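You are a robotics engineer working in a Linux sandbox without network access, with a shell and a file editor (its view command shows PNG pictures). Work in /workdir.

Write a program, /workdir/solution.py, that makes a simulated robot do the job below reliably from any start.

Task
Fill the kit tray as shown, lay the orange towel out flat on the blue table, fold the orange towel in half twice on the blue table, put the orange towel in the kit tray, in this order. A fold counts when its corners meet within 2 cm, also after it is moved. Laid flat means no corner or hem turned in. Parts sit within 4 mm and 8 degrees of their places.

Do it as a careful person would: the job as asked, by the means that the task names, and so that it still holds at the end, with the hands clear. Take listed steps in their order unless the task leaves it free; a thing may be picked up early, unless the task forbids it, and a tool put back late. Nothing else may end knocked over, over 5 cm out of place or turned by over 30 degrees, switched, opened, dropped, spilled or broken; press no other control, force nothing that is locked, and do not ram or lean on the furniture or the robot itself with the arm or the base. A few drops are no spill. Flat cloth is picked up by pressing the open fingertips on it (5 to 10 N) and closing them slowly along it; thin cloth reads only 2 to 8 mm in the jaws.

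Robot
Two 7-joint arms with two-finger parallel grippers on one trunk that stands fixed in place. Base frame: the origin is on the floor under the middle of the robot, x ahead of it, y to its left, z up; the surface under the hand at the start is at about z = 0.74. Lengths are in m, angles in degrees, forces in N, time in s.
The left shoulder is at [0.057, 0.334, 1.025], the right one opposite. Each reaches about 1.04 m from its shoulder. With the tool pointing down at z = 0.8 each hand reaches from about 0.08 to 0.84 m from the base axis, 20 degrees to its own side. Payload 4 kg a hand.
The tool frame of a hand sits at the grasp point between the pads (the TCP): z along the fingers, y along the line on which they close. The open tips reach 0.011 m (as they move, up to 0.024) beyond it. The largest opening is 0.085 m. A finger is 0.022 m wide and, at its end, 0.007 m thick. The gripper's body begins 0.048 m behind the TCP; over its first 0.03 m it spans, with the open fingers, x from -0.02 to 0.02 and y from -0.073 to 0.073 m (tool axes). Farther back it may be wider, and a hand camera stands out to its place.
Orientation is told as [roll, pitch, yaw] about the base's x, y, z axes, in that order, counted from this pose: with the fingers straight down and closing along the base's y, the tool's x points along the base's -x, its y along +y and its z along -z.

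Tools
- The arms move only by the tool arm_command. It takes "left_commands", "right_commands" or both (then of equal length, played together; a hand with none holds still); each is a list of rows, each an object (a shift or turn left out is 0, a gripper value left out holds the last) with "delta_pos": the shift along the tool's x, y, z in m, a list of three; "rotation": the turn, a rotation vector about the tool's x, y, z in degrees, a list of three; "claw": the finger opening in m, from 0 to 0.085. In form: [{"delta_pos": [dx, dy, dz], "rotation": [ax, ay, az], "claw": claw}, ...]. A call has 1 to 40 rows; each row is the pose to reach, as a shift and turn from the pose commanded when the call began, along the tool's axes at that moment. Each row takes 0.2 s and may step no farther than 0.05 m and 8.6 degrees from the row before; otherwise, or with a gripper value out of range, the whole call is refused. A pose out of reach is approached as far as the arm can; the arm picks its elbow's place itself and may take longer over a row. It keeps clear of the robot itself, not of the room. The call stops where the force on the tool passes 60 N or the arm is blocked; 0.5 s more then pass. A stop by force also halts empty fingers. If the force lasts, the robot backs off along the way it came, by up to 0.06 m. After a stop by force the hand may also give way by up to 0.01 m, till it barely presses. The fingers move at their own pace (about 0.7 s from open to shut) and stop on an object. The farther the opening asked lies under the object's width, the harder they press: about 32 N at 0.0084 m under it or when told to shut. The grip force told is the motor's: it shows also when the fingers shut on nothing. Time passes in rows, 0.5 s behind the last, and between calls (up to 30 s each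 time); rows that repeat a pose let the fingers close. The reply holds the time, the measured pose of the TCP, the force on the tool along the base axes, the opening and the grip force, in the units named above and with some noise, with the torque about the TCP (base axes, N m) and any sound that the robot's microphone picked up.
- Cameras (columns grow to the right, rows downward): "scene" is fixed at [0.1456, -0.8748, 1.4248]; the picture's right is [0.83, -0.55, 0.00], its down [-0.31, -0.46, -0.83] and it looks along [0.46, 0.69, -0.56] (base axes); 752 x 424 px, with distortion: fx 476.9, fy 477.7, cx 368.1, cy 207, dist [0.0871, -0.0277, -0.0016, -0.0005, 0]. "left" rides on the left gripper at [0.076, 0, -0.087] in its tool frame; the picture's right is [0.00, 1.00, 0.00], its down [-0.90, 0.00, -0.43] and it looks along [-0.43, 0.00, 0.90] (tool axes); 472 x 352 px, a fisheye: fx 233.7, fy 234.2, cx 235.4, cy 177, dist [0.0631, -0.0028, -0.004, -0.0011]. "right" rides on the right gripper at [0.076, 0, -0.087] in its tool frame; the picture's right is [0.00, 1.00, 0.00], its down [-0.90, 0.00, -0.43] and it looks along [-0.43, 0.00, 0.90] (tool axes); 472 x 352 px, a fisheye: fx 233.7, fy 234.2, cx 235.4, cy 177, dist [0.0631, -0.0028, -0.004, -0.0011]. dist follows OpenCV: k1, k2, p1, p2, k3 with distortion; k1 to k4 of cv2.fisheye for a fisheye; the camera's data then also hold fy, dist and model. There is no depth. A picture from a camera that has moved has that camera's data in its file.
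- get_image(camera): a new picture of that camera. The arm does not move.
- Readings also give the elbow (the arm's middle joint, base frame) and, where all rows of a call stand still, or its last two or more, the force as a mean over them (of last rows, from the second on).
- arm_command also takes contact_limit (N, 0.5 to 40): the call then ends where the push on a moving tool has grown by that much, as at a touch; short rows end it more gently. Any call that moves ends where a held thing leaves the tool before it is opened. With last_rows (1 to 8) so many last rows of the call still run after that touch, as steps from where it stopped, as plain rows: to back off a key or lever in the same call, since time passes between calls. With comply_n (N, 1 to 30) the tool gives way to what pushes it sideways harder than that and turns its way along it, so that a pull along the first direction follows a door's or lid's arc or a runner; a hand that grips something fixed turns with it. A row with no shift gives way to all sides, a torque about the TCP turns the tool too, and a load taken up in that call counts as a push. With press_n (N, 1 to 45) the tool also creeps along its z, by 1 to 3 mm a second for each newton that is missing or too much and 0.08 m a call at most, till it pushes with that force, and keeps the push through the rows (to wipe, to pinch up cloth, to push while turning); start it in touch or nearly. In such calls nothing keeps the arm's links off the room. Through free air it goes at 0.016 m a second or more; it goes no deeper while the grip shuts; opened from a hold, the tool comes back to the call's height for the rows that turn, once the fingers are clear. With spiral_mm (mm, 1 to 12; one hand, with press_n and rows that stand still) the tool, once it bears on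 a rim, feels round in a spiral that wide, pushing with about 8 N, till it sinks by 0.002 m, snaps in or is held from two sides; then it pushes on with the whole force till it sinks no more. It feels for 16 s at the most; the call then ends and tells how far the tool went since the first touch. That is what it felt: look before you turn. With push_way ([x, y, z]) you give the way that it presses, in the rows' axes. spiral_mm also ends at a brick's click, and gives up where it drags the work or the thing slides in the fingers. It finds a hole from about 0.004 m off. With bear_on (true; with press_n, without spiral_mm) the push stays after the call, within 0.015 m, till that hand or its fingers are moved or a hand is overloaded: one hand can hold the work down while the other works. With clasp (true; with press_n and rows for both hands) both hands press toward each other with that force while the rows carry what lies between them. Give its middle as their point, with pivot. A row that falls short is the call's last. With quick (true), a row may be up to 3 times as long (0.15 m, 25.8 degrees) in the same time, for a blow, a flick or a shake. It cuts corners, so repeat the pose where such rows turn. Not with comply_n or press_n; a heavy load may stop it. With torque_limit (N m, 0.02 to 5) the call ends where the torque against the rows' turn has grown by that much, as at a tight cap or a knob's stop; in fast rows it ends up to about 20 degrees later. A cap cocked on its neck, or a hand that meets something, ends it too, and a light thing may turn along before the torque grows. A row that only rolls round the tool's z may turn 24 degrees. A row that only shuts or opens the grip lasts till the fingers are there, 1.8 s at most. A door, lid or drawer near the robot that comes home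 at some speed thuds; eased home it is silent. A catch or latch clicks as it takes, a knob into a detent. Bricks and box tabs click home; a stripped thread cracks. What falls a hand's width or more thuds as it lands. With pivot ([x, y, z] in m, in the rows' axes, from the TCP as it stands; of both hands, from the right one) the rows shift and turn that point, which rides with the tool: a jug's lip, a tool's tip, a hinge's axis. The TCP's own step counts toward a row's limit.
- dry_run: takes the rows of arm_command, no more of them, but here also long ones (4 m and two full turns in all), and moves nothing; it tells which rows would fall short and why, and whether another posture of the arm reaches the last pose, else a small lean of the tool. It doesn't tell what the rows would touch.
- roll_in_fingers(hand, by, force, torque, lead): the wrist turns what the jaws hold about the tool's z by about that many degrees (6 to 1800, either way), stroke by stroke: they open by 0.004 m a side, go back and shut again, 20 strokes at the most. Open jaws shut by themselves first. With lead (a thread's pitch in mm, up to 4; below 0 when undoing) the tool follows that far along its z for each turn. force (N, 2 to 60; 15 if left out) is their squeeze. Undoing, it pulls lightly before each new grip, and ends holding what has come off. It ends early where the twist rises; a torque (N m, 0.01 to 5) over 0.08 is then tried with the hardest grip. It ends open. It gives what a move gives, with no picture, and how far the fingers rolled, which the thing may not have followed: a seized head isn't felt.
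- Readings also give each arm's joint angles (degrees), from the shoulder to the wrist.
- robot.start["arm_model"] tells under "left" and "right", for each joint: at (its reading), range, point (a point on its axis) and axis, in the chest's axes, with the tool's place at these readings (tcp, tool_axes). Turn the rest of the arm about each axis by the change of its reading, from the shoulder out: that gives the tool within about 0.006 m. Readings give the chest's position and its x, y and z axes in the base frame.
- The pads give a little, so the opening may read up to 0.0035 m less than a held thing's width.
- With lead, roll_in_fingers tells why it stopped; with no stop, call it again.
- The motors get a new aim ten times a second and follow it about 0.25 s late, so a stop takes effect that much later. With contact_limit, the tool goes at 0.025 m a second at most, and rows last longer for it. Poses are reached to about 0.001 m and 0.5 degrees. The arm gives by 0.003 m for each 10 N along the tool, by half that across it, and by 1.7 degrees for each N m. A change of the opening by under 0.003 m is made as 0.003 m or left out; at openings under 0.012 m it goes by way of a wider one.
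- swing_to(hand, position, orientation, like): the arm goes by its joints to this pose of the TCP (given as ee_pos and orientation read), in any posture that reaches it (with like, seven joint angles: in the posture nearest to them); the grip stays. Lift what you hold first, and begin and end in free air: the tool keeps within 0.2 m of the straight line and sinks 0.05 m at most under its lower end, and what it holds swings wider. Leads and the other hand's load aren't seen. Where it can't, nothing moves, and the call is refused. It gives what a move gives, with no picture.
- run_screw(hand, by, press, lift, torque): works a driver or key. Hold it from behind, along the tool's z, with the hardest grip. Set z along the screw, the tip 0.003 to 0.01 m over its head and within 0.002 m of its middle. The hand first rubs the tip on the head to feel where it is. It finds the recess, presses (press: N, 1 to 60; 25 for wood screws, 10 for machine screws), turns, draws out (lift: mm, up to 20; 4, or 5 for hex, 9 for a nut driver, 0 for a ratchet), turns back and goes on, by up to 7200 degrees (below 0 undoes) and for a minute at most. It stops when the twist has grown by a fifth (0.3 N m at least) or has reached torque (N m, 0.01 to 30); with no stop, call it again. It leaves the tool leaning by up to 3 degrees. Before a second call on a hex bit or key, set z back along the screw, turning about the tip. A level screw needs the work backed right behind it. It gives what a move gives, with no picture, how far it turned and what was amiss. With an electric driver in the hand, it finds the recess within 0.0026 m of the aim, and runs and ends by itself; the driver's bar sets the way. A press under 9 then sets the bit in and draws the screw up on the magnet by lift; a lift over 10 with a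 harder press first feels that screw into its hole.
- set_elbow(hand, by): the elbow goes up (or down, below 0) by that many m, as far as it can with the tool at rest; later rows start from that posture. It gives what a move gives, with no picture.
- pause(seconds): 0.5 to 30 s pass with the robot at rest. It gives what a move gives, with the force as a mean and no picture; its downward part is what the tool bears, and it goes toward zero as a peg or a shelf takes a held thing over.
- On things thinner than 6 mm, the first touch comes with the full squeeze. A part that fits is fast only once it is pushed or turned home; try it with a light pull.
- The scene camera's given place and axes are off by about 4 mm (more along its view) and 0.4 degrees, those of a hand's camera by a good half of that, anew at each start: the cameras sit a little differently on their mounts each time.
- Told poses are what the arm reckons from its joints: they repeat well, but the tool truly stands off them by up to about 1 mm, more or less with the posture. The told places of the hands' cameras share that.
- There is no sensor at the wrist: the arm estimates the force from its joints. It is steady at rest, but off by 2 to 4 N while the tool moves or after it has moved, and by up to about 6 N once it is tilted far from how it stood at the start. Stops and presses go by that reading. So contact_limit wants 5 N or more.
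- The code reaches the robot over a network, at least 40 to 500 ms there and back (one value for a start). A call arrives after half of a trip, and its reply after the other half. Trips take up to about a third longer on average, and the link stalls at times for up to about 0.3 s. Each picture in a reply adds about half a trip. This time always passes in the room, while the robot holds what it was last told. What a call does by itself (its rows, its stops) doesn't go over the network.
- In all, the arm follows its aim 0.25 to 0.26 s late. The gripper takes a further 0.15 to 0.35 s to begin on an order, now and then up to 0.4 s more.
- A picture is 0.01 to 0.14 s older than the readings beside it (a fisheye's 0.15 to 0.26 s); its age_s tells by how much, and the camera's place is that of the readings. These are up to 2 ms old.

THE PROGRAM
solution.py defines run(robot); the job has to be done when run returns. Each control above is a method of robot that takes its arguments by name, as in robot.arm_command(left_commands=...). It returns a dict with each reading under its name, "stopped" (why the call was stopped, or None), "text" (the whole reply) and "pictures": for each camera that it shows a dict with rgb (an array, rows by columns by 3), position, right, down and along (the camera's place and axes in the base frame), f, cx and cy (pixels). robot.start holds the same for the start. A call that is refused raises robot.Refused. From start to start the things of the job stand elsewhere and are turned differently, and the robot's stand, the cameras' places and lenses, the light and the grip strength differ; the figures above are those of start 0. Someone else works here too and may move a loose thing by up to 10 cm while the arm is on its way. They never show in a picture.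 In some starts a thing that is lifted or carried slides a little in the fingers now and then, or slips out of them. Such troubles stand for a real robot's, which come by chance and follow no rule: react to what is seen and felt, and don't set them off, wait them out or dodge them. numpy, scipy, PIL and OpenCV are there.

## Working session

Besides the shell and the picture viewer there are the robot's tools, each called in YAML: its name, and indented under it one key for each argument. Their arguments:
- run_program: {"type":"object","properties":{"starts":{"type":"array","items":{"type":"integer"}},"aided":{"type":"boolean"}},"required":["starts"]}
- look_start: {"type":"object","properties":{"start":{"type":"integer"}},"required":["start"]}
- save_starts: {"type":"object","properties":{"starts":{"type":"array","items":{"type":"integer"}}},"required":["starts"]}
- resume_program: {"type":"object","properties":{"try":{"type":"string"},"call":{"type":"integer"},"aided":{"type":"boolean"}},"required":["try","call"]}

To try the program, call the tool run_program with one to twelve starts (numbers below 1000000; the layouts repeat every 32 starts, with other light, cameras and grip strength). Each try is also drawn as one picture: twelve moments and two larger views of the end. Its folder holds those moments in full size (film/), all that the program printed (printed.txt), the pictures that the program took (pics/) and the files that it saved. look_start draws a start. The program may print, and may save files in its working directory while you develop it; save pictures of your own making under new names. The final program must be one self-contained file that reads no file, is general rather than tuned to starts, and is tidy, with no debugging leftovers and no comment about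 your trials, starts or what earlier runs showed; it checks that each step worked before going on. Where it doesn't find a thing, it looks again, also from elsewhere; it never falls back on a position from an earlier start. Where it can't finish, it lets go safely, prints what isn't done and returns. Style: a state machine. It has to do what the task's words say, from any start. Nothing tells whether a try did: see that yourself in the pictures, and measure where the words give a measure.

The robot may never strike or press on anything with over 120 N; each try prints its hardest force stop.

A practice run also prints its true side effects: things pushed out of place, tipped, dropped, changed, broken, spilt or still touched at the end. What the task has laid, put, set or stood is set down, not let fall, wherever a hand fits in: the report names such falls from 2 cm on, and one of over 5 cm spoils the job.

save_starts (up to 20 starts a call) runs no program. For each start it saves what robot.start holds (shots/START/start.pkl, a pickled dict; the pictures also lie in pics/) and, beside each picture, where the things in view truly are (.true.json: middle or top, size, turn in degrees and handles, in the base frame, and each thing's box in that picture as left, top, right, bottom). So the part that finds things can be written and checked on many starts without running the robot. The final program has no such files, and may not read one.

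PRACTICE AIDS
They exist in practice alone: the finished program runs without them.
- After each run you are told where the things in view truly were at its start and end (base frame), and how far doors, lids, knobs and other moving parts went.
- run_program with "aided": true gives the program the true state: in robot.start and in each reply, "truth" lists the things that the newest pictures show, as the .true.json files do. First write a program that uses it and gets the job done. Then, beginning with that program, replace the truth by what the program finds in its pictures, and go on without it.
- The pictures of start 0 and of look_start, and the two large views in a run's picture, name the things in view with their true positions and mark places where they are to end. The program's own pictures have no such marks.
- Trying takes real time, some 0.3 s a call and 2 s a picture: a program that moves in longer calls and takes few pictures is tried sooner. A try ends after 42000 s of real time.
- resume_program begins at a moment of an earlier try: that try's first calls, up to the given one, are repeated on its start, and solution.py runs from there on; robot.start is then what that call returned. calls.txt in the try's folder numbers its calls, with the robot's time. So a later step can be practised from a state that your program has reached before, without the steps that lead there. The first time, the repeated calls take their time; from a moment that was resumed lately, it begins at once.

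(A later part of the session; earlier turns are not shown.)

```bash
cd /workdir && cat src/d_plan.py src/e_towel.py
```

```text
# ---------------------------------------------------------------- planning the parts' moves

class Terrain:
    """The heights of all that stands on the table."""
    CELL, CORNER, SHAPE = 0.002, np.array([-0.2, -1.0]), (450, 1000)
    CROWDING = ((0.0, np.inf), (0.002, 4.0), (0.004, 2.2), (0.008, 1.2), (0.014, 0.5))  # gap, cost

    def __init__(self, table, tray, parts, heaps):
        self.table = table
        x, y = np.indices(self.SHAPE) * self.CELL + self.CORNER[:, None, None]
        behind, beside = x - Table.FREE_DEPTH, y - table.coordinates(tray.origin)[1]
        card = np.clip(2.5 * behind, 0, 0.27) * (beside < 0.29)
        carton = 0.125 * (behind > 0.06) * (beside < 0.64)
        covered = cv2.fillPoly(np.zeros(self.SHAPE, np.uint8), [self._cells(heap)[:, ::-1] for heap in heaps], 1)
        depth = cv2.distanceTransform(covered, cv2.DIST_L2, 3) * self.CELL
        heap = covered * np.minimum(0.02 + 0.8 * depth, 0.08)
        heights = np.maximum(tray.surface_z(table.point(x, y)), TABLE_Z + np.max([card, carton, heap], axis=0))
        for part in parts:
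            for solid in (part.place(part.kind.body), part.place(part.kind.cap)):
                tiers = np.zeros(self.SHAPE)
                for level in np.unique(solid[:, 2].round(3)):
                    convex_fill(tiers, self._cells(solid[solid[:, 2] > level - 0.001])[:, ::-1], level)
                heights = np.maximum(heights, tiers)
        self._swollen = {0: np.float32(heights)}

    def _cells(self, points):
        cells = (np.stack(self.table.coordinates(points), -1) - self.CORNER) / self.CELL
        return np.clip(np.round(cells), 0, np.subtract(self.SHAPE, 1)).astype(np.int32)

    def height(self, points, margin):
        """The greatest height within the margin around each point."""
        reach = round(margin / self.CELL)
        if reach not in self._swollen:
            disc = cv2.getStructuringElement(cv2.MORPH_ELLIPSE, (2 * reach + 1,) * 2)
            self._swollen[reach] = cv2.dilate(self._swollen[0], disc)
        cells = self._cells(points)
        return self._swollen[reach][cells[..., 0], cells[..., 1]]

    def overlap(self, points, margin):
        """How far the points would have to rise to be clear."""
        return (self.height(points, margin) - points[:, 2]).max()

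    def awkwardness(self, hand, pose, opening):
        """The cost of lowering the hand into this pose; infinite where it can't be done."""
        if not (in_reach(hand, pose) and in_reach(hand, pose.shifted(0.1 * UP))):
            return np.inf
        points = pose.p + hand_points(opening) @ pose.axes.T
        crowding = next((cost for margin, cost in self.CROWDING if self.overlap(points, margin) > -0.002), 0.0)
        return crowding + (pose.tilt / 35) ** 2 + (wrist_turn(hand, pose) / 110) ** 2

    def free_spots(self, radius):
        spots = self.table.point(*np.mgrid[0.07:0.34:0.025, -0.9:0.9:0.025]).reshape(-1, 3)
        return spots[self.table.carries(spots, 0.06) & (self.height(spots, radius) < TABLE_Z + 0.002)]


@dataclass(frozen=True)
class Grasp:
    """A way to hold a part: the hand's pose with the part where it now is."""
    hand: str
    pose: Pose
    part: Part
    play: float = 0.022  # how much wider than the part the fingers open
    cost: float = 0.0

    @property
    def span(self):
        across_width = abs(self.part.axes[:, 0] @ self.pose.axes[:, 1]) > 0.7
        return self.part.kind.width if across_width else self.part.kind.length

    @property
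    def opening(self):
        return self.span + self.play

    def is_held_at(self, width):
        return abs(width - self.span + self.part.kind.give) < 0.004

    def carried_to(self, pose):
        """Where the part is once the hand has gone to that pose."""
        turn = pose.axes @ self.pose.axes.T
        return Part(self.part.kind, pose.p + turn @ (self.part.middle - self.pose.p), turn @ self.part.axes)

    def pitch(self):
        """How far the part leans toward the camera; as much more tilt stands it up."""
        axis = self.part.axes[:, 2]
        return np.degrees(np.arctan2(axis @ unit(self.pose.head), axis[2]))

    def setting_on(self, spot, head, tilt):
        """The pose that rests the part on the spot."""
        pose = Pose(self.pose.p, head, tilt)
        part = self.carried_to(pose)
        return pose.shifted(spot - at_height(part.middle, part.points[:, 2].min()))


@dataclass(frozen=True)
class Transfer:
    grasp: Grasp
    place: Pose
    cost: float
    into_pocket: bool = False


POCKET_PLAY = 0.004  # how far the fingers must at least open among the seated parts
NUDGE_OPENING = 0.008
LEAST_TILT, MOST_TILT = -36, 66


def grasps_of(part, terrain):
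    kind = part.kind
    if abs(part.lean - 90) < 75:
        heads, tilts = azimuth(part.axes[:, 2]) + np.array([0, 180]), (-35, -25, 0, 15, 30, 45, 55, 62)
        levels = kind.grip_height, kind.height / 2, 0.014
    else:
        heads = azimuth(part.axes[:, 0]) + np.arange(0, 360, 15 if kind.is_round else 90)
        tilts = (0, 10, 20, 30, 40, 50, 60) if part.lean < 90 else (-35, -28, 0, 25, 55, 62)
        levels = [kind.grip_height if part.lean < 90 else kind.height - kind.grip_height]
    bites = [bite for bite in (0.015, 0.009, 0.003) if bite + kind.height - kind.grip_height > 0.010]

    def ways(hand, head, tilt, level, bite):
        for play in (0.022, 0.009):
            pose = Pose.of_tips(part.place(UP * level), wrap(head), tilt, width=kind.width)
            grasp = Grasp(hand, pose.shifted(bite * pose.axes[:, 2]), part, play)
            cost = terrain.awkwardness(hand, grasp.pose, grasp.opening)
            if cost < np.inf and not part.contains_any(grasp.pose.p + hand_points(grasp.opening) @ pose.axes.T):
                yield replace(grasp, cost=cost + 100 * (0.015 - bite) + 150 * (0.022 - play))

    found = [cheapest(ways(*way)) for way in itertools.product(HANDS, heads, tilts, levels, bites)]
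    return sorted(filter(None, found), key=lambda grasp: grasp.cost)


def cheapest(options):
    return min((o for o in options if o and o.cost < np.inf), key=lambda o: o.cost, default=None)


def unlike(grasps):
    """The cheapest of the grasps that hold the part the same way."""
    kept = {}
    for grasp in grasps:
        depth = round(np.linalg.norm(grasp.pose.p - grasp.part.place(np.zeros(3))), 3)
        kept.setdefault((grasp.hand, grasp.span, depth, round(grasp.pose.tilt + grasp.pitch())), grasp)
    return list(kept.values())


def plan_insertion(grasps, tray, terrain):
    def options(grasp):
        kind, tilt = grasp.part.kind, grasp.pose.tilt + grasp.pitch()
        squared = 0 if grasp.span == kind.width else 90
        for turn in range(0, 360, 15 if kind.is_round else 180) if LEAST_TILT < tilt < MOST_TILT else ():
            place = grasp.setting_on(tray.pocket(kind), wrap(tray.ahead + squared + turn), tilt)
            cost = terrain.awkwardness(grasp.hand, place, grasp.span + POCKET_PLAY)
            yield Transfer(grasp, place, grasp.cost + cost, into_pocket=True)

    return cheapest(option for grasp in unlike(grasps) for option in options(grasp))


def plan_set_down(grasp, tilt, spots, terrain, turns=range(-120, 121, 30)):
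    """The best way to rest the part, with the hand at this tilt, on the first spot that allows it."""
    for spot in spots if LEAST_TILT < tilt < MOST_TILT else ():
        places = [grasp.setting_on(spot, azimuth(spot - SHOULDER[grasp.hand]) + turn, tilt) for turn in turns]
        best = cheapest(Transfer(grasp, place, grasp.cost + terrain.awkwardness(grasp.hand, place, grasp.opening))
                        for place in places)
        if best:
            return best
    return None


def nearest(spots, point, count):
    return spots[np.argsort(np.linalg.norm(spots - point, axis=1))[:count]]


def plan_handover(grasps, tray, terrain):
    """Moves the part to a spot from where a hand can take it on to its pocket."""
    part = grasps[0].part
    spots = terrain.free_spots(part.kind.length / 2 + 0.035)
    stretch = [np.linalg.norm((spots - SHOULDER[hand])[:, :2], axis=1) for hand in HANDS]
    spots = spots[np.argsort(np.max(stretch, axis=0))[:24:4]]
    options = []
    for grasp, spot in itertools.product(unlike(grasps)[:3], spots):
        for turns in [range(-120, 121, 30)] if part.kind.is_round else [(-30,), (30,), (90,)]:
            first = plan_set_down(grasp, grasp.pose.tilt + grasp.pitch(), [spot], terrain, turns)
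            second = first and plan_insertion(grasps_of(grasp.carried_to(first.place), terrain), tray, terrain)
            if second:
                options.append(replace(first, cost=first.cost + second.cost))
        if len(options) >= 3:
            break
    return cheapest(options)


def plan_righting(grasps, terrain):
    """Stands a fallen part up, or else lays it so that this can be done next."""
    part = grasps[0].part
    spots = terrain.free_spots(0.06)
    handy = nearest(spots, terrain.table.point(0.12, 0.0), 12)
    choices = np.vstack([nearest(spots, part.middle, 6), handy])
    if part.lean > 135:
        return cheapest(plan_set_down(grasp, grasp.pose.tilt + by, choices, terrain)
                        for grasp in unlike(grasps) for by in (90, -90))
    standing = cheapest(plan_set_down(grasp, grasp.pose.tilt + grasp.pitch(), choices, terrain) for grasp in grasps)
    return standing or cheapest(
        plan_set_down(grasp, grasp.pose.tilt + grasp.pitch() - 90 * np.sign(grasp.pitch()), handy, terrain,
                      (-30, 0, 30) if grasp.pitch() < 0 else (-120, 120)) for grasp in grasps)


def plan_transfer(part, tray, terrain):
    """The next move on the part's way into its pocket, or None."""
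    grasps = grasps_of(part, terrain)
    if not grasps:
        return None
    if part.lean > 15:
        return plan_righting(grasps, terrain)
    direct = plan_insertion(grasps, tray, terrain)
    if direct and direct.cost < 3:
        return direct
    handover = plan_handover(grasps, tray, terrain)
    return cheapest([direct, handover and replace(handover, cost=handover.cost + 1)])


def plan_nudge(part, terrain):
    """Rolls or slides a hemmed-in part toward open ground, under the fingertips."""
    rolls = part.kind.is_round and abs(part.lean - 90) < 30
    ways = azimuth(part.axes[:, 2]) + np.array([90, -90]) if rolls else np.arange(0, 360, 45)
    crest = at_height(part.middle, part.points[:, 2].max())
    handy = terrain.table.point(0.15, 0.0)
    options = []
    for way, hand, turn, tilt, lead in itertools.product(ways, HANDS, (0, 90, 180, 270), (0, 15, 30), (-0.006, 0.003)):
        if terrain.overlap(part.points + 0.012 * unit(way), 0.0) > 0.006:
            continue
        hemmed = np.mean(terrain.height(part.points + 0.02 * unit(way), 0.02) > part.points[:, 2].min() + 0.008)
        start = Pose.of_tips(crest + lead * unit(way), wrap(way + turn), tilt, width=NUDGE_OPENING)
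        end = start.shifted((0.018 - 2 * lead) * unit(way))
        cost = sum(terrain.awkwardness(hand, pose, NUDGE_OPENING) for pose in (start, end))
        cost += 40 * hemmed + 100 * flat_distance(part.middle + 0.01 * unit(way), handy) + 100 * lead
        options.append(Transfer(Grasp(hand, start, part), end, cost))
    return cheapest(options)


def lowest_route(start, goal, hand, radius, terrain):
    """A way over the table that goes round things rather than over them."""
    table = terrain.table
    spots = table.point(*np.mgrid[0:0.47:0.01, -0.9:0.9:0.01])
    stretch = np.linalg.norm((spots - SHOULDER[hand])[..., :2], axis=-1)
    farthest = max(0.68, *(flat_distance(end, SHOULDER[hand]) for end in (start, goal)))
    toll = (1 + 150 * (terrain.height(spots, radius) - TABLE_Z) + 3 * ~table.carries(spots, 0.06)
            + 10 * ~table.carries(spots, 0.025) + 100 * (stretch > farthest)).ravel()
    spots = spots.reshape(-1, 3)
    a, b = cKDTree(spots).query_pairs(0.023, output_type="ndarray").T
    roads = csr_matrix(((toll[a] + toll[b]) * np.linalg.norm(spots[a] - spots[b], axis=1), (a, b)), (len(spots),) * 2)
    first, last = (np.linalg.norm((spots - end)[:, :2], axis=1).argmin() for end in (start, goal))
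    _, onward = dijkstra(roads, directed=False, indices=last, return_predecessors=True)
    route = [first]
    while route[-1] != last:
        route.append(onward[route[-1]])
    return np.vstack([at_height(start, TABLE_Z), spots[route[1:-1]], at_height(goal, TABLE_Z)])


def carry_path(grasp, start, end, terrain, clearance=0.011):
    """Poses that take the part from above one pose to above the other, close over what is below it."""
    hand, kind = grasp.hand, grasp.part.kind
    route = lowest_route(start.p, end.p, hand, kind.length / 2 + 0.02, terrain)
    travelled = np.r_[0, np.cumsum(np.linalg.norm(np.diff(route, axis=0), axis=1) + 1e-6)]
    turns = wrist_turn(hand, start), wrist_turn(hand, end)
    count = int(max(travelled[-1] / 0.018, np.hypot(turns[1] - turns[0], end.tilt - start.tilt) / 5)) + 2
    poses, heights = [], []
    for share in np.linspace(0, 1, count):
        p = np.array([np.interp(share * travelled[-1], travelled, column) for column in route.T])
        for easing in np.linspace(1, 0, 21):
            head = azimuth(p - SHOULDER[hand]) + easing * np.interp(share, (0, 1), turns)
            pose = Pose(at_height(p, start.p[2] + 0.04), head, np.interp(share, (0, 1), (start.tilt, end.tilt)))
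            if in_reach(hand, pose):
                break
        load = np.vstack([pose.p + hand_points(grasp.span) @ pose.axes.T, grasp.carried_to(pose).points])
        poses.append(pose)
        rise = terrain.overlap(load, 0.008)
        hurdle = load[:, 2].min() + rise - TABLE_Z
        heights.append(pose.p[2] + rise + clearance + min(0.2 * hurdle, 0.008))
    heights = ndimage.maximum_filter1d(heights, 3)
    return [replace(pose, p=at_height(pose.p, z)) for pose, z in zip(poses, heights)]



# ---------------------------------------------------------------- seeing the towel

TOWEL_SIDE, LAYER = 0.35, 0.006


@dataclass(frozen=True)
class Corner:
    """A point of the towel's outline where two fairly straight edges meet."""
    index: int
    point: np.ndarray
    inward: float
    angle: float
    bluntness: float  # how far the cloth ends short of where the edges would meet
    waviness: float

    @property
    def doubt(self):
        """Small for a true corner that lies flat."""
        return abs(self.angle - 90) / 20 + self.bluntness / 0.008 + self.waviness / 0.002


class Towel:
    """The towel's outline on the table, counterclockwise in even steps."""
    STEP = 0.002

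    def __init__(self, table, views, z=TABLE_Z + LAYER / 2):
        self.ahead, cell = table.ahead, 0.001
        grid = table.point(*np.mgrid[0.003:0.445:cell, table.right_end + 0.03:table.left_end:cell], z)
        redness = []
        for view in views:
            red, _, blue = cv2.split(view.rgb)
            ratio = view.sample((red - blue) / (red + blue + 0.1), grid)
            redness.append(np.where(view.labels_at(grid) == UNSEEN, np.nan, ratio))
        mask = largest_blob(ndimage.binary_opening(np.fmin.reduce(redness) > 0.1, iterations=2))
        self.area = ndimage.binary_fill_holes(mask).sum() * cell ** 2
        if self.area < 0.008:
            raise Setback("the towel is not in sight")
        contours, _ = cv2.findContours(np.uint8(mask), cv2.RETR_EXTERNAL, cv2.CHAIN_APPROX_NONE)
        columns, rows = contours[0][:, 0].T
        line = ndimage.gaussian_filter1d(grid[rows, columns], 1.5, axis=0, mode="wrap")
        run = np.r_[0, np.cumsum(np.linalg.norm(np.diff(line, axis=0), axis=1))]
        self.outline = np.stack([np.interp(np.arange(0, run[-1], self.STEP), run, v) for v in line.T], 1)

    def stretch(self, index, start, end):
        """The outline between two distances from one of its points."""
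        steps = np.linspace(start, end, round(abs(end - start) / self.STEP) + 1) / self.STEP
        return self.outline[(index + np.round(steps).astype(int)) % len(self.outline)]

    @cached_property
    def corners(self):
        before, after = (np.roll(self.outline, by, axis=0) - self.outline for by in (14, -14))
        bend = np.degrees(np.arctan2(np.cross(after, before)[:, 2], (after * before).sum(1))) % 360
        sharpest = (bend == ndimage.minimum_filter1d(bend, 25, mode="wrap")) & (bend < 150)
        return [self._corner(index) for index in np.flatnonzero(sharpest)]

    def _corner(self, index):
        legs = [self.stretch(index, 0.012 * way, 0.056 * way) for way in (1, -1)]
        ways = [azimuth(leg[-8:].mean(0) - leg[:8].mean(0)) for leg in legs]
        normals = np.array([unit(ways[0] - 90), unit(ways[1] + 90)])
        angle = (ways[1] - ways[0]) % 360
        inward = ways[0] + angle / 2
        offsets = [leg @ normal for leg, normal in zip(legs, normals)]
        meeting = np.linalg.lstsq(normals, np.mean(offsets, axis=1), rcond=None)[0]
        tip = self.outline[index]
        bluntness = flat_distance(meeting, tip)
        point = meeting if bluntness < 0.008 else tip - 0.004 * unit(inward)
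        return Corner(index, at_height(point, TABLE_Z), wrap(inward), angle, bluntness, np.std(offsets, axis=1).max())

    @cached_property
    def box(self):
        """The corners of the smallest rectangle round the towel: near left, near right, far right, far left."""
        points = np.array([at_height(p, TABLE_Z) for p in cv2.boxPoints(cv2.minAreaRect(np.float32(self.outline[:, :2])))])
        return points[np.argsort([(azimuth(p - points.mean(0)) - self.ahead - 90) % 360 for p in points])]

    @property
    def size(self):
        """Along the table and across it."""
        return flat_distance(*self.box[:2]), flat_distance(*self.box[1:3])

    @cached_property
    def outermost(self):
        """The corners nearest to those of the box."""
        return [self._corner(np.linalg.norm(self.outline - point, axis=1).argmin()) for point in self.box]

    @property
    def is_flat(self):
        tips = self.outline[[corner.index for corner in self.outermost]]
        sides, diagonals = (np.linalg.norm(tips - np.roll(tips, by, axis=0), axis=1) for by in (1, 2))
        log("FLAT?", np.int32(sides * 1e3), np.int32(diagonals[:2] * 1e3), np.round([c.doubt for c in self.outermost], 1))
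        return (self.area > 0.95 * TOWEL_SIDE ** 2 and sides.min() > 0.93 * TOWEL_SIDE
                and diagonals.min() > 1.35 * TOWEL_SIDE and max(corner.doubt for corner in self.outermost) < 1.9)

    def hem_doubt(self, first, second):
        """Small where the outline from one corner on to the other looks like one whole hem."""
        length = (second.index - first.index) % len(self.outline) * self.STEP
        return (first.doubt + second.doubt + min(abs(length - TOWEL_SIDE + 0.005) / 0.02, 4)
                + max(0.0, flat_distance(first.point, second.point) - TOWEL_SIDE - 0.01) / 0.02)


# ---------------------------------------------------------------- planning the towel's moves

@dataclass(frozen=True)
class Pinch:
    """Fingers astride the towel's edge: one on the table beside it, the other on the cloth."""
    hand: str
    edge: np.ndarray
    inward: float
    head: float
    opening: float = 0.05
    gap: float = 0.01  # between the outer finger and the edge
    slope: float = 3.0  # of the line from the outer fingertip up to the inner one

    @classmethod
    def of_corner(cls, hand, corner):
        return cls(hand, corner.point, corner.inward, wrap(corner.inward + 90 * SIDE[hand]))

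    @property
    def middle(self):
        return at_height(self.edge, TABLE_Z) + (self.opening / 2 - self.gap) * unit(self.inward)

    @cached_property
    def pose(self):
        """With the lowest edge of the fingertips on the table; None if it is out of reach."""
        roll = self.slope * np.sign(wrap(self.inward - self.head))
        for tilt in (0, 6, 12, -12, 18, 24, -24, 30, 36, 42):
            lowest = 0.011 * (np.sin(np.radians(abs(tilt))) * UP + np.clip(tilt / 30, -0.6, 0.6) * unit(self.head))
            lowest += np.sin(np.radians(self.slope)) * (self.opening / 2 + 0.007) * UP
            pose = Pose.of_tips(self.middle + lowest, self.head, tilt, roll, self.opening)
            if in_reach(self.hand, pose) and in_reach(self.hand, pose.shifted(0.1 * UP)):
                return pose
        return None

    def on_top(self):
        """Both fingers on the cloth, which takes up the top layer alone."""
        return replace(self, opening=0.04, gap=-0.018, slope=0.0)

    def is_possible(self, terrain):
        if not self.pose:
            return False
        points = self.pose.p + hand_points(self.opening) @ self.pose.axes.T
        return terrain.overlap(points, 0.004) < 0.006


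def reaching(hand, tips, head):
    """The pose with the shut fingertips at a point, leaning no more than the arm's reach asks."""
    upright, away = Pose.of_tips(tips, wrap(head)), azimuth(tips - SHOULDER[hand])
    for lean in sorted(range(-40, 72, 4), key=abs):
        if in_reach(hand, pose := upright.leaning(away, lean)):
            return pose
    raise Setback(f"the {hand} hand cannot take the towel there")


def plan_hem(towel, terrain):
    """Pinches for the two corners most likely to end one hem, and whether that is the near hem; or None."""
    options = []
    for first, second in itertools.permutations(towel.corners, 2):
        inward = wrap(azimuth(second.point - first.point) + 90 - towel.ahead)
        is_near = abs(inward) < 90
        doubt = towel.hem_doubt(first, second)
        pinches = [Pinch.of_corner(*choice) for choice in zip(HANDS, (first, second) if is_near else (second, first))]
        if (doubt < 9 and abs(wrap(inward, 180)) < 50 and flat_distance(first.point, second.point) > 0.22
                and all(pinch.is_possible(terrain) for pinch in pinches)):
            options.append((doubt, pinches, is_near))
    log("HEM", sorted((round(float(o[0]), 1), bool(o[2])) for o in options)[:2])
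    return min(options, key=lambda option: option[0])[1:] if options else None


def plan_single_pinch(towel, terrain):
    """A pinch of the clearest corner that a hand gets at, or else of the middle."""
    middle = Corner(0, towel.outline.mean(0), towel.ahead + 90, 180, 0, 0)
    for corner in [*sorted(towel.corners, key=lambda corner: corner.doubt), middle]:
        hands = sorted(HANDS, key=lambda hand: flat_distance(corner.point, SHOULDER[hand]))
        for hand in hands:
            bearing = azimuth(corner.point - SHOULDER[hand])
            pinch = Pinch(hand, corner.point, corner.inward, bearing + wrap(corner.inward + 90 - bearing, 180))
            if pinch.is_possible(terrain):
                return pinch
    raise Setback("no hand gets at the towel")


def fold_path(pinch, goal, rise, yaw=0.0, last_roll=0.0):
    """An arch for the fingertips, from the pinch to the goal."""
    start, first = pinch.middle + 0.007 * UP, pinch.pose
    for share in np.linspace(0, 1, 23)[1:]:
        progress = (1 - np.cos(np.pi * share)) / 4 + share / 2
        tips = start + progress * (goal - start) + rise * np.sin(np.pi * share) * UP
        yield Pose.of_tips(tips, first.head + share * yaw, (1 - share) * first.tilt,
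                           first.roll + share * (last_roll - first.roll))
```

```bash
cd /workdir && cat src/f_job.py src/z_debug.py src/z_trial.py; cat dev/tw.sh dev/brief.sh
```

```text
# ---------------------------------------------------------------- looking and travelling

TRAVEL_Z = 0.91
# Ways to look at a spot, in order of preference: the hand's tilt and the slant of the line of sight.
FROM_ABOVE = ((12, 0), (22, 10), (32, 20), (42, 30), (55, 42))
OBLIQUELY = ((-5, -27), (35, 30), (45, 38), (10, -12), (55, 45))


class Robot(Arms):
    """The arms with their cameras."""

    def __init__(self, robot):
        super().__init__(robot)
        self.mount_error = {}

    def view(self, hand):
        picture = self.robot.get_image(camera=hand)["pictures"][hand]
        view = View(picture, self.pose(hand), np.clip(self.width(hand), 0, OPEN))
        return view.remounted(self.mount_error.get(hand, np.zeros(6)))

    @staticmethod
    def viewpoint(hand, target, height, turn=0.0, ways=FROM_ABOVE):
        """A pose for looking at the target, turned as nearly as can be by that much from the arm's line."""
        for easing, (tilt, slant) in itertools.product((1, 0.7, 0.4, 0), ways):
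            head = azimuth(target - SHOULDER[hand]) + easing * turn
            camera = target + height * (UP - np.tan(np.radians(slant)) * unit(head))
            pose = Pose.of_camera(camera, head, tilt)
            if in_reach(hand, pose):
                return pose
        raise Setback(f"the {hand} hand cannot look there")

    @staticmethod
    def rest_pose(hand):
        bearing = 55 * SIDE[hand]
        return Pose(at_height(SHOULDER[hand] + 0.54 * unit(bearing), 1.04), bearing, 15)

    def travel(self, goals, claw=None):
        """Takes hands to their poses over the tops of the things on the table."""
        self.move({hand: [self.pose(hand).raised_to(TRAVEL_Z), goal.raised_to(TRAVEL_Z), goal]
                   for hand, goal in goals.items()}, claw=claw)

    def rest(self, *hands):
        """Parks hands out to their own sides, in the plain posture."""
        away = {hand: self.rest_pose(hand) for hand in hands
                if flat_distance(self.pose(hand).p, self.rest_pose(hand).p) > 0.02}
        if away:
            self.travel(away)
        for hand in hands:
            if self.is_twisted(hand):
                self.unwind(hand, self.rest_pose(hand))

    def make_way_for(self, hand):
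        self.rest(*(other for other in HANDS if other != hand))

    def look(self, poses):
        """Pictures from the given pose of each hand."""
        self.travel(poses, claw=OPEN)
        self.stay(poses, [None])
        return [self.view(hand) for hand in poses]

    def look_round(self, hand, target, height, turns, ways=FROM_ABOVE):
        self.make_way_for(hand)
        return [self.look({hand: self.viewpoint(hand, target, height, turn, ways)})[0] for turn in turns]

    def lower_until_touch(self, hand, depth, step=0.003):
        self.follow({hand: [self.pose(hand).shifted(-depth * UP)]}, step=step, contact_limit=7)

    def pinch(self, pinches, press=7):
        """Presses the open fingertips on the cloth and closes them slowly along it."""
        hands = [pinch.hand for pinch in pinches]
        opening = pinches[0].opening
        self.travel({pinch.hand: pinch.pose.shifted(0.025 * UP) for pinch in pinches}, claw=opening)
        self.follow({pinch.hand: [pinch.pose.shifted(0.003 * UP)] for pinch in pinches}, step=0.005, contact_limit=12)
        self.stay(hands, [None] * 4, press_n=press)
        self.stay(hands, [*np.arange(opening - 0.01, 0.004, -0.01), 0, None], press_n=press)
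        log("GRIP", [self.width(hand) for hand in hands])

    def hands_with_cloth(self):
        return [hand for hand in HANDS if 0.0012 < self.width(hand) < 0.03]

    def carry_cloth(self, paths, step=0.03):
        self.move(paths, step=step)
        if not set(paths) <= set(self.hands_with_cloth()):
            raise Setback("the towel has slipped out")

    def release_cloth(self, outward, opening, sweep):
        """Opens the fingers, and draws each hand off the cloth toward its azimuth and up."""
        self.stay(outward, [opening])
        self.move({hand: [self.pose(hand).shifted(sweep * unit(way)),
                          self.pose(hand).shifted((sweep + 0.025) * unit(way) + 0.07 * UP)]
                   for hand, way in outward.items()}, step=0.015)


def nearer_hand(point):
    return min(HANDS, key=lambda hand: flat_distance(point, SHOULDER[hand]))


# ---------------------------------------------------------------- the job

HANGING_HEIGHT = 0.365
# Depth on the table and height of the fingertips: the low hem is dragged first, so that it trails.
LAYING_PATH = (0.42, 0.315), (0.32, 0.285), (0.19, 0.17), (0.09, 0.05), (0.05, 0.01)
# Place along the table and height of the fingertips.
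TRAILING_PATH = (0.1, 0.45), (0.25, 0.48), (0.25, 0.42), (0.13, 0.37), (-0.17, 0.07), (-0.25, 0.012)
# Place across the tray, height of the fingertips and the hand's roll.
STOWING_PATH = *[(-0.09, 0.19, 0)] * 4, (-0.08, 0.145, 0), (0.05, 0.014, -18)


class Job:
    """A state machine: each state is a method that returns the next state."""

    def __init__(self, robot):
        self.robot = Robot(robot)
        self.refusal = robot.Refused
        self.table = self.tray = self.towel = self.transfer = self.held = None
        self.loose = {}  # the parts outside their pockets, as last seen
        self.filled = []
        self.setbacks = 0

    def run(self):
        state = self.get_bearings
        while state:
            log("STATE", state.__name__)
            try:
                state = state()
            except (Setback, self.refusal) as trouble:
                log("SETBACK", trouble)
                self.setbacks += 1
                state = self.recover if self.setbacks < 12 else None

    def recover(self):
        """Sets down what is held, clears the hands and starts the stage afresh."""
        robot = self.robot
        grasp, self.held = self.held, None
        if grasp and robot.width(grasp.hand) > grasp.span - 0.008:
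            here = robot.pose(grasp.hand)
            terrain = self.terrain(without=grasp.part.kind)
            spots = nearest(terrain.free_spots(0.05), here.p, 30)
            if (transfer := plan_set_down(grasp, here.tilt, spots, terrain)):
                path = carry_path(grasp, here, transfer.place, terrain, clearance=0.025)
                robot.follow({grasp.hand: path + [transfer.place.shifted(0.025 * UP)]})
            robot.lower_until_touch(grasp.hand, 0.16, step=0.005)
        if grasp:
            robot.stay([grasp.hand], [grasp.span + POCKET_PLAY, None])
        if not self.wanted and (holders := robot.hands_with_cloth()):
            return self.trail_towel
        for hand in HANDS:
            robot.follow({hand: [robot.pose(hand).raised_to(TRAVEL_Z + 0.02)]})
        robot.rest(*HANDS)
        if not self.robot.mount_error:
            return self.get_bearings
        return self.survey if self.wanted else self.inspect_towel

    def get_bearings(self):
        """Finds the table and the tray, and calibrates the camera that will work there."""
        robot = self.robot
        poses = {hand: Pose(np.array([0.55, 0.32 * SIDE[hand], 1.1]), 0, 20) for hand in HANDS}
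        for hand in HANDS:
            robot.unwind(hand, poses[hand])
        views = robot.look(poses)
        self.table = find_table(views)
        self.tray = find_tray(self.table, views)
        if not self.tray:
            raise Setback("the tray is not in sight")
        hand = nearer_hand(self.tray.origin)
        views = robot.look_round(hand, at_height(self.tray.origin, Tray.INSERT_Z), 0.23, (-80, 0, 80))
        robot.mount_error[hand] = calibrate(self.tray, views)
        self.see_tray([view.remounted(robot.mount_error[hand]) for view in views])
        return self.survey

    # ------------------------------------------------------------ filling the tray

    @property
    def wanted(self):
        """The next part on the card."""
        return next((kind for kind in KIT if kind not in self.filled), None)

    def terrain(self, without=None):
        parts = [seated(kind, self.tray) for kind in self.filled]
        parts += [part for kind, part in self.loose.items() if kind is not without]
        return Terrain(self.table, self.tray, parts, [self.towel.outline] if self.wanted else [])

    def see_tray(self, views):
        """Follows the tray, which is light and shifts. Returns whether it was seen."""
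        tray, share = max((fit_tray(self.tray, view) for view in views), key=lambda fit: fit[1])
        tray = tray if share > 0.45 else find_tray(self.table, views)
        self.tray = tray or self.tray
        check_tray(self, share)
        return tray is not None

    def survey(self):
        """Looks over the whole table."""
        robot, table = self.robot, self.table
        shift = 0.06 * np.sin(2.0 * self.setbacks)
        targets = {"left": table.point(0.22 + shift, table.left_end - 0.18 + shift),
                   "right": self.tray.point(-0.1 + shift, 0.0)}
        views = robot.look({hand: robot.viewpoint(hand, targets[hand], 0.44) for hand in HANDS})
        farther_in = targets["left"] - 0.27 * unit(table.ahead + 90)
        views += robot.look({"left": robot.viewpoint("left", farther_in, 0.44, turn=20)})
        self.see_tray(views)
        self.towel = Towel(table, views)
        for kind in KIT:
            if kind not in self.filled and (part := find_part(kind, views, table, self.tray)):
                self.loose[kind] = part
                check_part(self, part, "survey")
            elif kind is self.wanted:
                raise Setback(f"the {kind.name} is not in sight")
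        return self.choose_move

    def choose_move(self):
        """Looks closely at the next part, and ticks it off or plans its next move."""
        kind, rough = self.wanted, self.loose[self.wanted].middle
        views = self.robot.look_round(nearer_hand(rough), at_height(rough, 0.77), 0.25, (-45, 45), OBLIQUELY)
        part = find_part(kind, views, self.table, self.tray)
        if not part:
            raise Setback(f"the {kind.name} is not where it was")
        self.loose[kind] = part
        check_part(self, part, "close" + " SEATED" * part.is_seated)
        if part.is_seated:
            self.filled.append(self.loose.pop(kind).kind)
            return self.survey if self.wanted else self.inspect_towel
        self.transfer = plan_transfer(part, self.tray, self.terrain(without=kind))
        if not self.transfer:
            return self.nudge_part
        log("PLAN", self.transfer.grasp.hand, self.transfer.grasp.pose, self.transfer.place, self.transfer.cost, self.transfer.into_pocket)
        return self.pick_part

    def nudge_part(self):
        robot, kind = self.robot, self.wanted
        nudge = plan_nudge(self.loose[kind], self.terrain(without=kind))
        if not nudge:
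            raise Setback(f"no hand gets at the {kind.name}")
        hand, start = nudge.grasp.hand, nudge.grasp.pose
        robot.make_way_for(hand)
        robot.travel({hand: start.shifted(0.012 * UP)}, claw=NUDGE_OPENING)
        robot.lower_until_touch(hand, 0.03)
        stroke = [robot.pose(hand).shifted(nudge.place.p - start.p)] * 3
        robot.follow({hand: stroke}, step=0.002, press_n=6, push_way=(-UP @ start.axes).tolist())
        return self.choose_move

    def pick_part(self):
        robot, grasp = self.robot, self.transfer.grasp
        hand, kind = grasp.hand, self.wanted
        robot.make_way_for(hand)
        lift = UP * (grasp.part.points[:, 2].max() + 0.04 - grasp.pose.p[2])
        robot.travel({hand: grasp.pose.shifted(lift)}, claw=grasp.span + 0.03)
        robot.stay([hand], [None])
        match = Match(kind, robot.view(hand))
        part = refine(grasp.part, [match], step=0.002)
        check_part(self, part, "again q%.2f" % match.quality(part))
        if match.quality(part) < 0.1 or flat_distance(part.middle, grasp.part.middle) > 0.012:
            raise Setback(f"the {kind.name} has moved")
        turn = Rotation.from_matrix(part.axes @ grasp.part.axes.T)
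        pose = Pose(part.middle + turn.apply(grasp.pose.p - grasp.part.middle),
                    grasp.pose.head + turn.as_rotvec(degrees=True)[2], grasp.pose.tilt)
        robot.move({hand: [pose.shifted(lift - 0.008 * UP)] * 2}, claw=grasp.opening)
        robot.move({hand: [pose]}, step=0.01, contact_limit=12)
        pose = robot.pose(hand)
        centring = pose.axes[:, 1] * ((pose.p - part.middle) @ pose.axes[:, 1])
        self.held = Grasp(hand, pose, part.moved(*centring))
        robot.stay([hand], [grasp.span + 0.004, grasp.span - 0.010, None])
        if not grasp.is_held_at(robot.width(hand)):
            raise Setback(f"the fingers did not close on the {kind.name}")
        return self.carry_part

    def check_hold(self):
        if not self.held.is_held_at(self.robot.width(self.held.hand)):
            raise Setback(f"the {self.wanted.name} has slipped out")

    def carry_part(self):
        robot, grasp, place = self.robot, self.held, self.transfer.place
        path = carry_path(grasp, grasp.pose, place, self.terrain(without=self.wanted))
        log("CARRY", len(path), np.round([p.p[2] - grasp.pose.p[2] for p in path[::3]], 3))
        robot.move({grasp.hand: path}, step=0.025)
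        self.check_hold()
        return self.insert_part if self.transfer.into_pocket else self.set_part_down

    def let_part_go(self):
        """Opens the fingers as far as the neighbours allow, and draws them up."""
        self.check_hold()
        robot, grasp, terrain = self.robot, self.held, self.terrain(without=self.wanted)
        pose = robot.pose(grasp.hand)
        roomy = (play for play in (0.02, 0.012, 0.007)
                 if terrain.overlap(pose.p + hand_points(grasp.span + play) @ pose.axes.T, 0.002) < 0.003)
        robot.stay([grasp.hand], [grasp.span + next(roomy, POCKET_PLAY), None])
        self.loose[self.wanted], self.held = grasp.carried_to(pose), None
        robot.move({grasp.hand: [robot.pose(grasp.hand).raised_to(TRAVEL_Z)]}, step=0.025)

    def set_part_down(self):
        hand = self.held.hand
        self.robot.move({hand: [self.transfer.place.shifted(0.013 * UP)]}, step=0.015)
        self.robot.lower_until_touch(hand, 0.025)
        self.let_part_go()
        return self.choose_move

    def insert_part(self):
        """Lowers the part into its pocket, feeling round for it if it lands on the rim."""
        robot, grasp, kind = self.robot, self.held, self.wanted
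        hand, before = grasp.hand, self.tray
        depth = Tray.INSERT_Z - Tray.SEAT_Z
        robot.stay([hand], [None])
        self.see_tray([robot.view(hand)])
        check_part(self, grasp.carried_to(robot.pose(hand)), "held")
        if flat_distance(before.pocket(kind), self.tray.pocket(kind)) > 0.015:
            raise Setback("the tray has moved")
        planned = self.transfer.place
        place = grasp.setting_on(self.tray.pocket(kind), planned.head + self.tray.ahead - before.ahead, planned.tilt)

        def left_to_go():
            log("DEPTH %.1f" % (1e3 * (robot.pose(hand).p[2] - place.p[2])))
            return robot.pose(hand).p[2] - place.p[2]

        above = place.shifted((depth + 0.015) * UP)
        robot.move({hand: [above.raised_to(robot.pose(hand).p[2]), above]}, step=0.015)
        robot.follow({hand: [above.shifted(-0.003 * UP), place.shifted(-0.006 * UP)]}, step=0.003, contact_limit=7)
        self.check_hold()
        if abs(left_to_go() - depth) < 0.007:
            robot.stay([hand], [None, None], press_n=10, spiral_mm=6, push_way=(-UP @ place.axes).tolist())
        if left_to_go() > depth - 0.007:
            raise Setback(f"the {kind.name} does not go into its pocket")
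        self.let_part_go()
        return self.choose_move

    # ------------------------------------------------------------ the towel

    @property
    def lane(self):
        """Where along the table the towel is laid: before the robot, but clear of the tray and the card."""
        return max(0.0, self.table.coordinates(self.tray.origin)[1] + 0.44)

    def see_towel(self, layers=1, target=None, height=0.45):
        target = self.table.point(0.19, self.lane) if target is None else target
        views = self.robot.look_round(nearer_hand(self.tray.origin), target, height, (10, -45))
        self.towel = Towel(self.table, views, TABLE_Z + layers * LAYER / 2)
        check_towel(self, layers)
        return self.towel

    def inspect_towel(self):
        return self.fold_once if self.see_towel().is_flat else self.spread_towel

    def take_one_layer(self, pinches):
        robot = self.robot
        robot.pinch(pinches)
        again = [pinch.on_top() for pinch in pinches if robot.width(pinch.hand) > 0.0062 and pinch.on_top().pose]
        if again:
            robot.release_cloth({pinch.hand: pinch.inward + 180 for pinch in again}, 0.05, 0.0)
            robot.pinch(again, press=5)
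        robot.carry_cloth({pinch.hand: [robot.pose(pinch.hand).shifted(0.08 * UP)] for pinch in pinches})

    def spread_towel(self):
        """Lifts the towel by the ends of a hem, draws it taut, and lays it down toward the robot."""
        robot, table = self.robot, self.table
        hem = plan_hem(self.towel, self.terrain())
        if not hem:
            pinch = plan_single_pinch(self.towel, self.terrain())
            robot.make_way_for(pinch.hand)
            self.take_one_layer([pinch])
            return self.trail_towel
        pinches, is_near = hem
        self.take_one_layer(pinches)

        def paths(half_gap, stations):
            return {hand: [reaching(hand, table.point(depth, self.lane + side * half_gap, TABLE_Z + height),
                                    table.ahead + side * turn) for depth, height, turn in stations]
                    for hand, side in SIDE.items()}

        turn, last_turn = (45, 45) if is_near else (-45, -135)
        robot.carry_cloth(paths(0.13, [(0.3, HANGING_HEIGHT, turn), (0.42, HANGING_HEIGHT, turn)]))
        robot.follow({hand: [robot.pose(hand).shifted(0.021 * side * unit(table.ahead + 90))]
                      for hand, side in SIDE.items()}, step=0.002, contact_limit=5)
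        half_gap = flat_distance(*(robot.pose(hand).tips() for hand in HANDS)) / 2
        log("GAP %.3f" % half_gap, robot.width("left"), robot.width("right"))
        robot.carry_cloth(paths(half_gap, [(depth, height, np.interp(depth, (0.09, 0.32), (last_turn, turn)))
                                           for depth, height in LAYING_PATH]))
        robot.release_cloth({hand: table.ahead + 135 * side for hand, side in SIDE.items()}, 0.05, 0.04)
        return self.inspect_towel

    def trail_towel(self):
        """Lets the towel hang from one hand and draws it out along the table, which brings a hem to light."""
        robot, table = self.robot, self.table
        hand, *others = robot.hands_with_cloth()
        if others:
            robot.stay(others, [0.05])
        here = robot.pose(hand)
        robot.carry_cloth({hand: [reaching(hand, here.tips() + 0.05 * UP, here.head)]})
        robot.make_way_for(hand)
        side = SIDE[hand]
        robot.carry_cloth({hand: [reaching(hand, table.point(0.2, self.lane + 0.03 + side * along, TABLE_Z + height),
                                           table.ahead) for along, height in TRAILING_PATH]})
        robot.release_cloth({hand: table.ahead - 90 * side}, 0.05, 0.03)
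        return self.inspect_towel

    def fold_once(self):
        """Lays the far corners on the near ones."""
        robot = self.robot
        near_left, near_right, far_right, far_left = self.towel.outermost
        leftward = azimuth(near_left.point - near_right.point)
        pinches = [Pinch.of_corner("left", far_left), Pinch.of_corner("right", far_right)]
        if not all(pinch.pose for pinch in pinches):
            return self.spread_towel
        robot.pinch(pinches)
        outward = {"left": leftward + 45, "right": leftward + 135}
        goals = {hand: corner.point - self.SHORT1 * unit(outward[hand]) + self.SKEW * unit(leftward) + 0.016 * UP
                 for hand, corner in zip(HANDS, (near_left, near_right))}
        robot.carry_cloth({pinch.hand: fold_path(pinch, goals[pinch.hand], 0.12, -90 * SIDE[pinch.hand])
                           for pinch in pinches})
        robot.release_cloth(outward, 0.06, self.SWEEP1)
        return self.fold_again

    SHORT1, SKEW, SWEEP1, SHORT2 = 0.034, 0.011, 0.0, 0.06

    def edge_of_fold(self, side):
        """Where the folded towel is taken: on its left or right edge, a little nearer than the middle."""
        corner = self.towel.outermost[0 if side == "left" else 1]
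        way = -SIDE[side]
        return at_height(self.towel.stretch(corner.index, 0.06 * way, 0.08 * way).mean(0), TABLE_Z)

    def fold_again(self):
        """Takes both layers at the right edge and lays them on the left one."""
        robot, hand = self.robot, "right"
        towel = self.see_towel(2, self.towel.box.mean(0) - 0.09 * unit(self.table.ahead), 0.33)
        leftward = azimuth(towel.box[0] - towel.box[1])
        pinch = Pinch(hand, self.edge_of_fold("right"), leftward, leftward - 90, 0.055, 0.007, 9)
        robot.pinch([pinch], press=10)
        goal = self.edge_of_fold("left") - self.SHORT2 * unit(leftward) + 0.028 * UP
        robot.carry_cloth({hand: fold_path(pinch, goal, 0.10, last_roll=-25)})
        robot.release_cloth({hand: leftward}, 0.07, 0.0)
        return self.stow_towel

    def stow_towel(self):
        """Takes all four layers at the open edge, and lays the towel into the tray, spine first."""
        robot, hand, tray = self.robot, "right", self.tray
        towel = self.see_towel(4, self.towel.box.mean(0) + 0.09 * unit(self.table.ahead + 90), 0.26)
        leftward = azimuth(towel.box[0] - towel.box[1])
        pinch = Pinch(hand, self.edge_of_fold("left"), leftward + 180, leftward - 90, 0.08, 0.004, 12)
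        robot.pinch([pinch], press=8)
        x = (Tray.NEAR_END - Tray.INSERT_HALF_DEPTH) / 2 + (pinch.edge - towel.box.mean(0)) @ unit(leftward - 90)
        path = [Pose.of_tips(pinch.middle - 0.1 * unit(leftward) + 0.19 * UP, pinch.head)]
        path += [Pose.of_tips(tray.point(x, y, TABLE_Z + height), tray.ahead, 0, roll)
                 for y, height, roll in STOWING_PATH]
        robot.carry_cloth({hand: path}, step=0.018)
        robot.stay([hand], [0.075])
        robot.move({hand: [robot.pose(hand).shifted(0.08 * UP)]}, step=0.02)
        return self.check_stowed

    def check_stowed(self):
        self.see_towel(5, self.tray.point(-0.16, 0.0), 0.26)
        return self.finish

    def finish(self):
        self.robot.rest(*HANDS)


def run(robot):
    Trial(Spy(robot)).run()


# ---- development only
import builtins, pickle, time as _time
_LOG = open('log.txt', 'w')
def log(*a): builtins.print(*a, file=_LOG, flush=True)
np.set_printoptions(precision=4, suppress=True, linewidth=200)
class Spy:
    def __init__(s, robot):
        s.r = robot; s.start = robot.start; s.Refused = robot.Refused; s.n = 0; s.truth = {}; s.truths = {}; s.note(robot.start)
    def note(s, r):
        for t in r.get('truth') or []:
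            s.truth[t['name'] + ('_top' if 'top' in t else '')] = t
        if r.get('pictures'):
            pass
    def __getattr__(s, name):
        def call(**kw):
            try: r = getattr(s.r, name)(**kw)
            except s.r.Refused as e:
                log('   REFUSED', name, e); raise
            s.n += 1; s.note(r)
            if name == 'get_image': log('   #%d pic %s' % (s.n, kw['camera']))
            elif 'time' in r:
                hs = [h for h in HANDS if h + '_commands' in kw or kw.get('hand') == h]
                ex = [l for l in r['text'].split('\n') if not l.startswith(('left_', 'right_', 'chest', 'time', 'truth', 'left joints', 'right joints'))]
                o = {k: v for k, v in kw.items() if not k.endswith('_commands') and k not in ('hand', 'position', 'orientation', 'like', 'push_way')}
                for h in hs:
                    log('   #%d %.1f' % (s.n, r['time']), h[0], r[h + '_ee_pos'], r[h + '_orientation'], 'F', r[h + '_contact_force'], 'w', r[h + '_width'], r[h + '_grasp_force'], 'q', [round(q) for q in r[h + '_joint angles']], o or '', ex or '')
            return r
        return call
Pose.__repr__ = lambda s: '<%.3f %.3f %.3f h%.0f t%.0f r%.0f>' % (*s.p, s.head, s.tilt, s.roll)
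def check_tray(job, share):
    t = job.robot.robot.truth.get('kit tray_top')
    if t: log('TRAY share %.2f' % share, ((job.tray.origin - t['top'] - .157 * unit(t['yaw'] + 90))[:2] * 1e3).round(1), '%.1f' % (job.tray.ahead - t['yaw'] - 90))
def check_part(job, part, tag):
    t = job.robot.robot.truth.get(part.kind.name)
    if t: log('PART', part.kind.name[:5], tag, ((part.middle - t['centre']) * 1e3).round(1), 'lean %.0f/%.0f' % (part.lean, t['tilt']), '' if part.kind.is_round else 'yaw %.0f' % wrap(azimuth(part.axes[:, 0]) - t['yaw'], 180))
    else: log('PART', part.kind.name[:5], tag, part.middle, 'lean %.0f' % part.lean)
def check_held(job):
    if job.robot.robot.truth:
        job.robot.view(job.held.hand); check_part(job, job.held.carried_to(job.robot.pose(job.held.hand)), 'held')
_SHOTS = {}
_view = Robot.view
def _spy_view(s, hand, *a, **k):
    v = _view(s, hand, *a, **k); p = v.pose
    _SHOTS[s.robot.n] = dict(hand=hand, pose=(p.p, p.head, p.tilt, p.roll), width=v.width, mount=s.mount_error.get(hand, np.zeros(6)), truth=dict(s.robot.truth))
    pickle.dump(_SHOTS, open('views.pkl', 'wb'))
    return v
Robot.view = _spy_view
def check_towel(job, layers):
    t = job.robot.robot.truth.get('orange towel'); tw = job.towel
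    log('TABLE', *job.table.origin[:2], job.table.ahead, job.lane)
    head = 'TOWEL%d area %.2f size %.0f %.0f' % (layers, tw.area / .35**2, *np.multiply(tw.size, 1e3))
    if not t: return log(head)
    c = np.array(t['own_corners']); side = np.linalg.norm(c - np.roll(c, -1, 0), axis=1)
    if layers == 1:
        job.order = [np.linalg.norm(c - p, axis=1).argmin() for p in tw.box]
        return log(head, 'open %.2f top %.0f' % (t['lies_open'], 1e3 * (t['top_z'] - .74)), 'sides', np.int32(side * 1e3))
    c = c[job.order]; f = azimuth(tw.box[0] - tw.box[1]) - 90
    off = lambda i, j: '(%.0f %.0f)' % tuple(1e3 * np.array(Frame(c[j], f).coordinates(c[i])))
    if layers == 2: log(head, 'L', off(3, 0), 'R', off(2, 1), 'top %.0f' % (1e3 * (t['top_z'] - .74)))
    else: log(head, off(3, 0), off(2, 0), off(1, 0), 'MAX %.0f' % (1e3 * max(flat_distance(a, b) for a in c for b in c)), 'z', np.int32(1e3 * (c[[0, 3, 2, 1], 2] - .74)))
class Trial(Job):
    cycles = 0
    def finish(s):
        s.cycles += 1
        return s.spread_towel if s.cycles < 2 else Job.finish(s)
    looks = 0
    def inspect_towel(s):
        s.looks += 1
        return Job.inspect_towel(s) if s.looks < 10 else None
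for d in runs/$1; do echo "== $d"; sed -n '/STATE inspect_towel/,$p' $d/log.txt | grep -v '^   #' | grep -E "${2:-.}" | sed -e 's/\[<.*//; s/  */ /g; s/a move ended early (stopped in//; s/; the commanded.*//; s/, / /g' | cut -c1-150 | awk '/^TOWEL/{printf "\n"} {printf "%s|", $0}'; echo; done
grep -v '^   #' runs/$1/log.txt | grep -E "$2" | sed -e 's/PART //; s/  */ /g; s/lean //' | cut -c1-${3:-90} | tr '\n' '|'; echo
```

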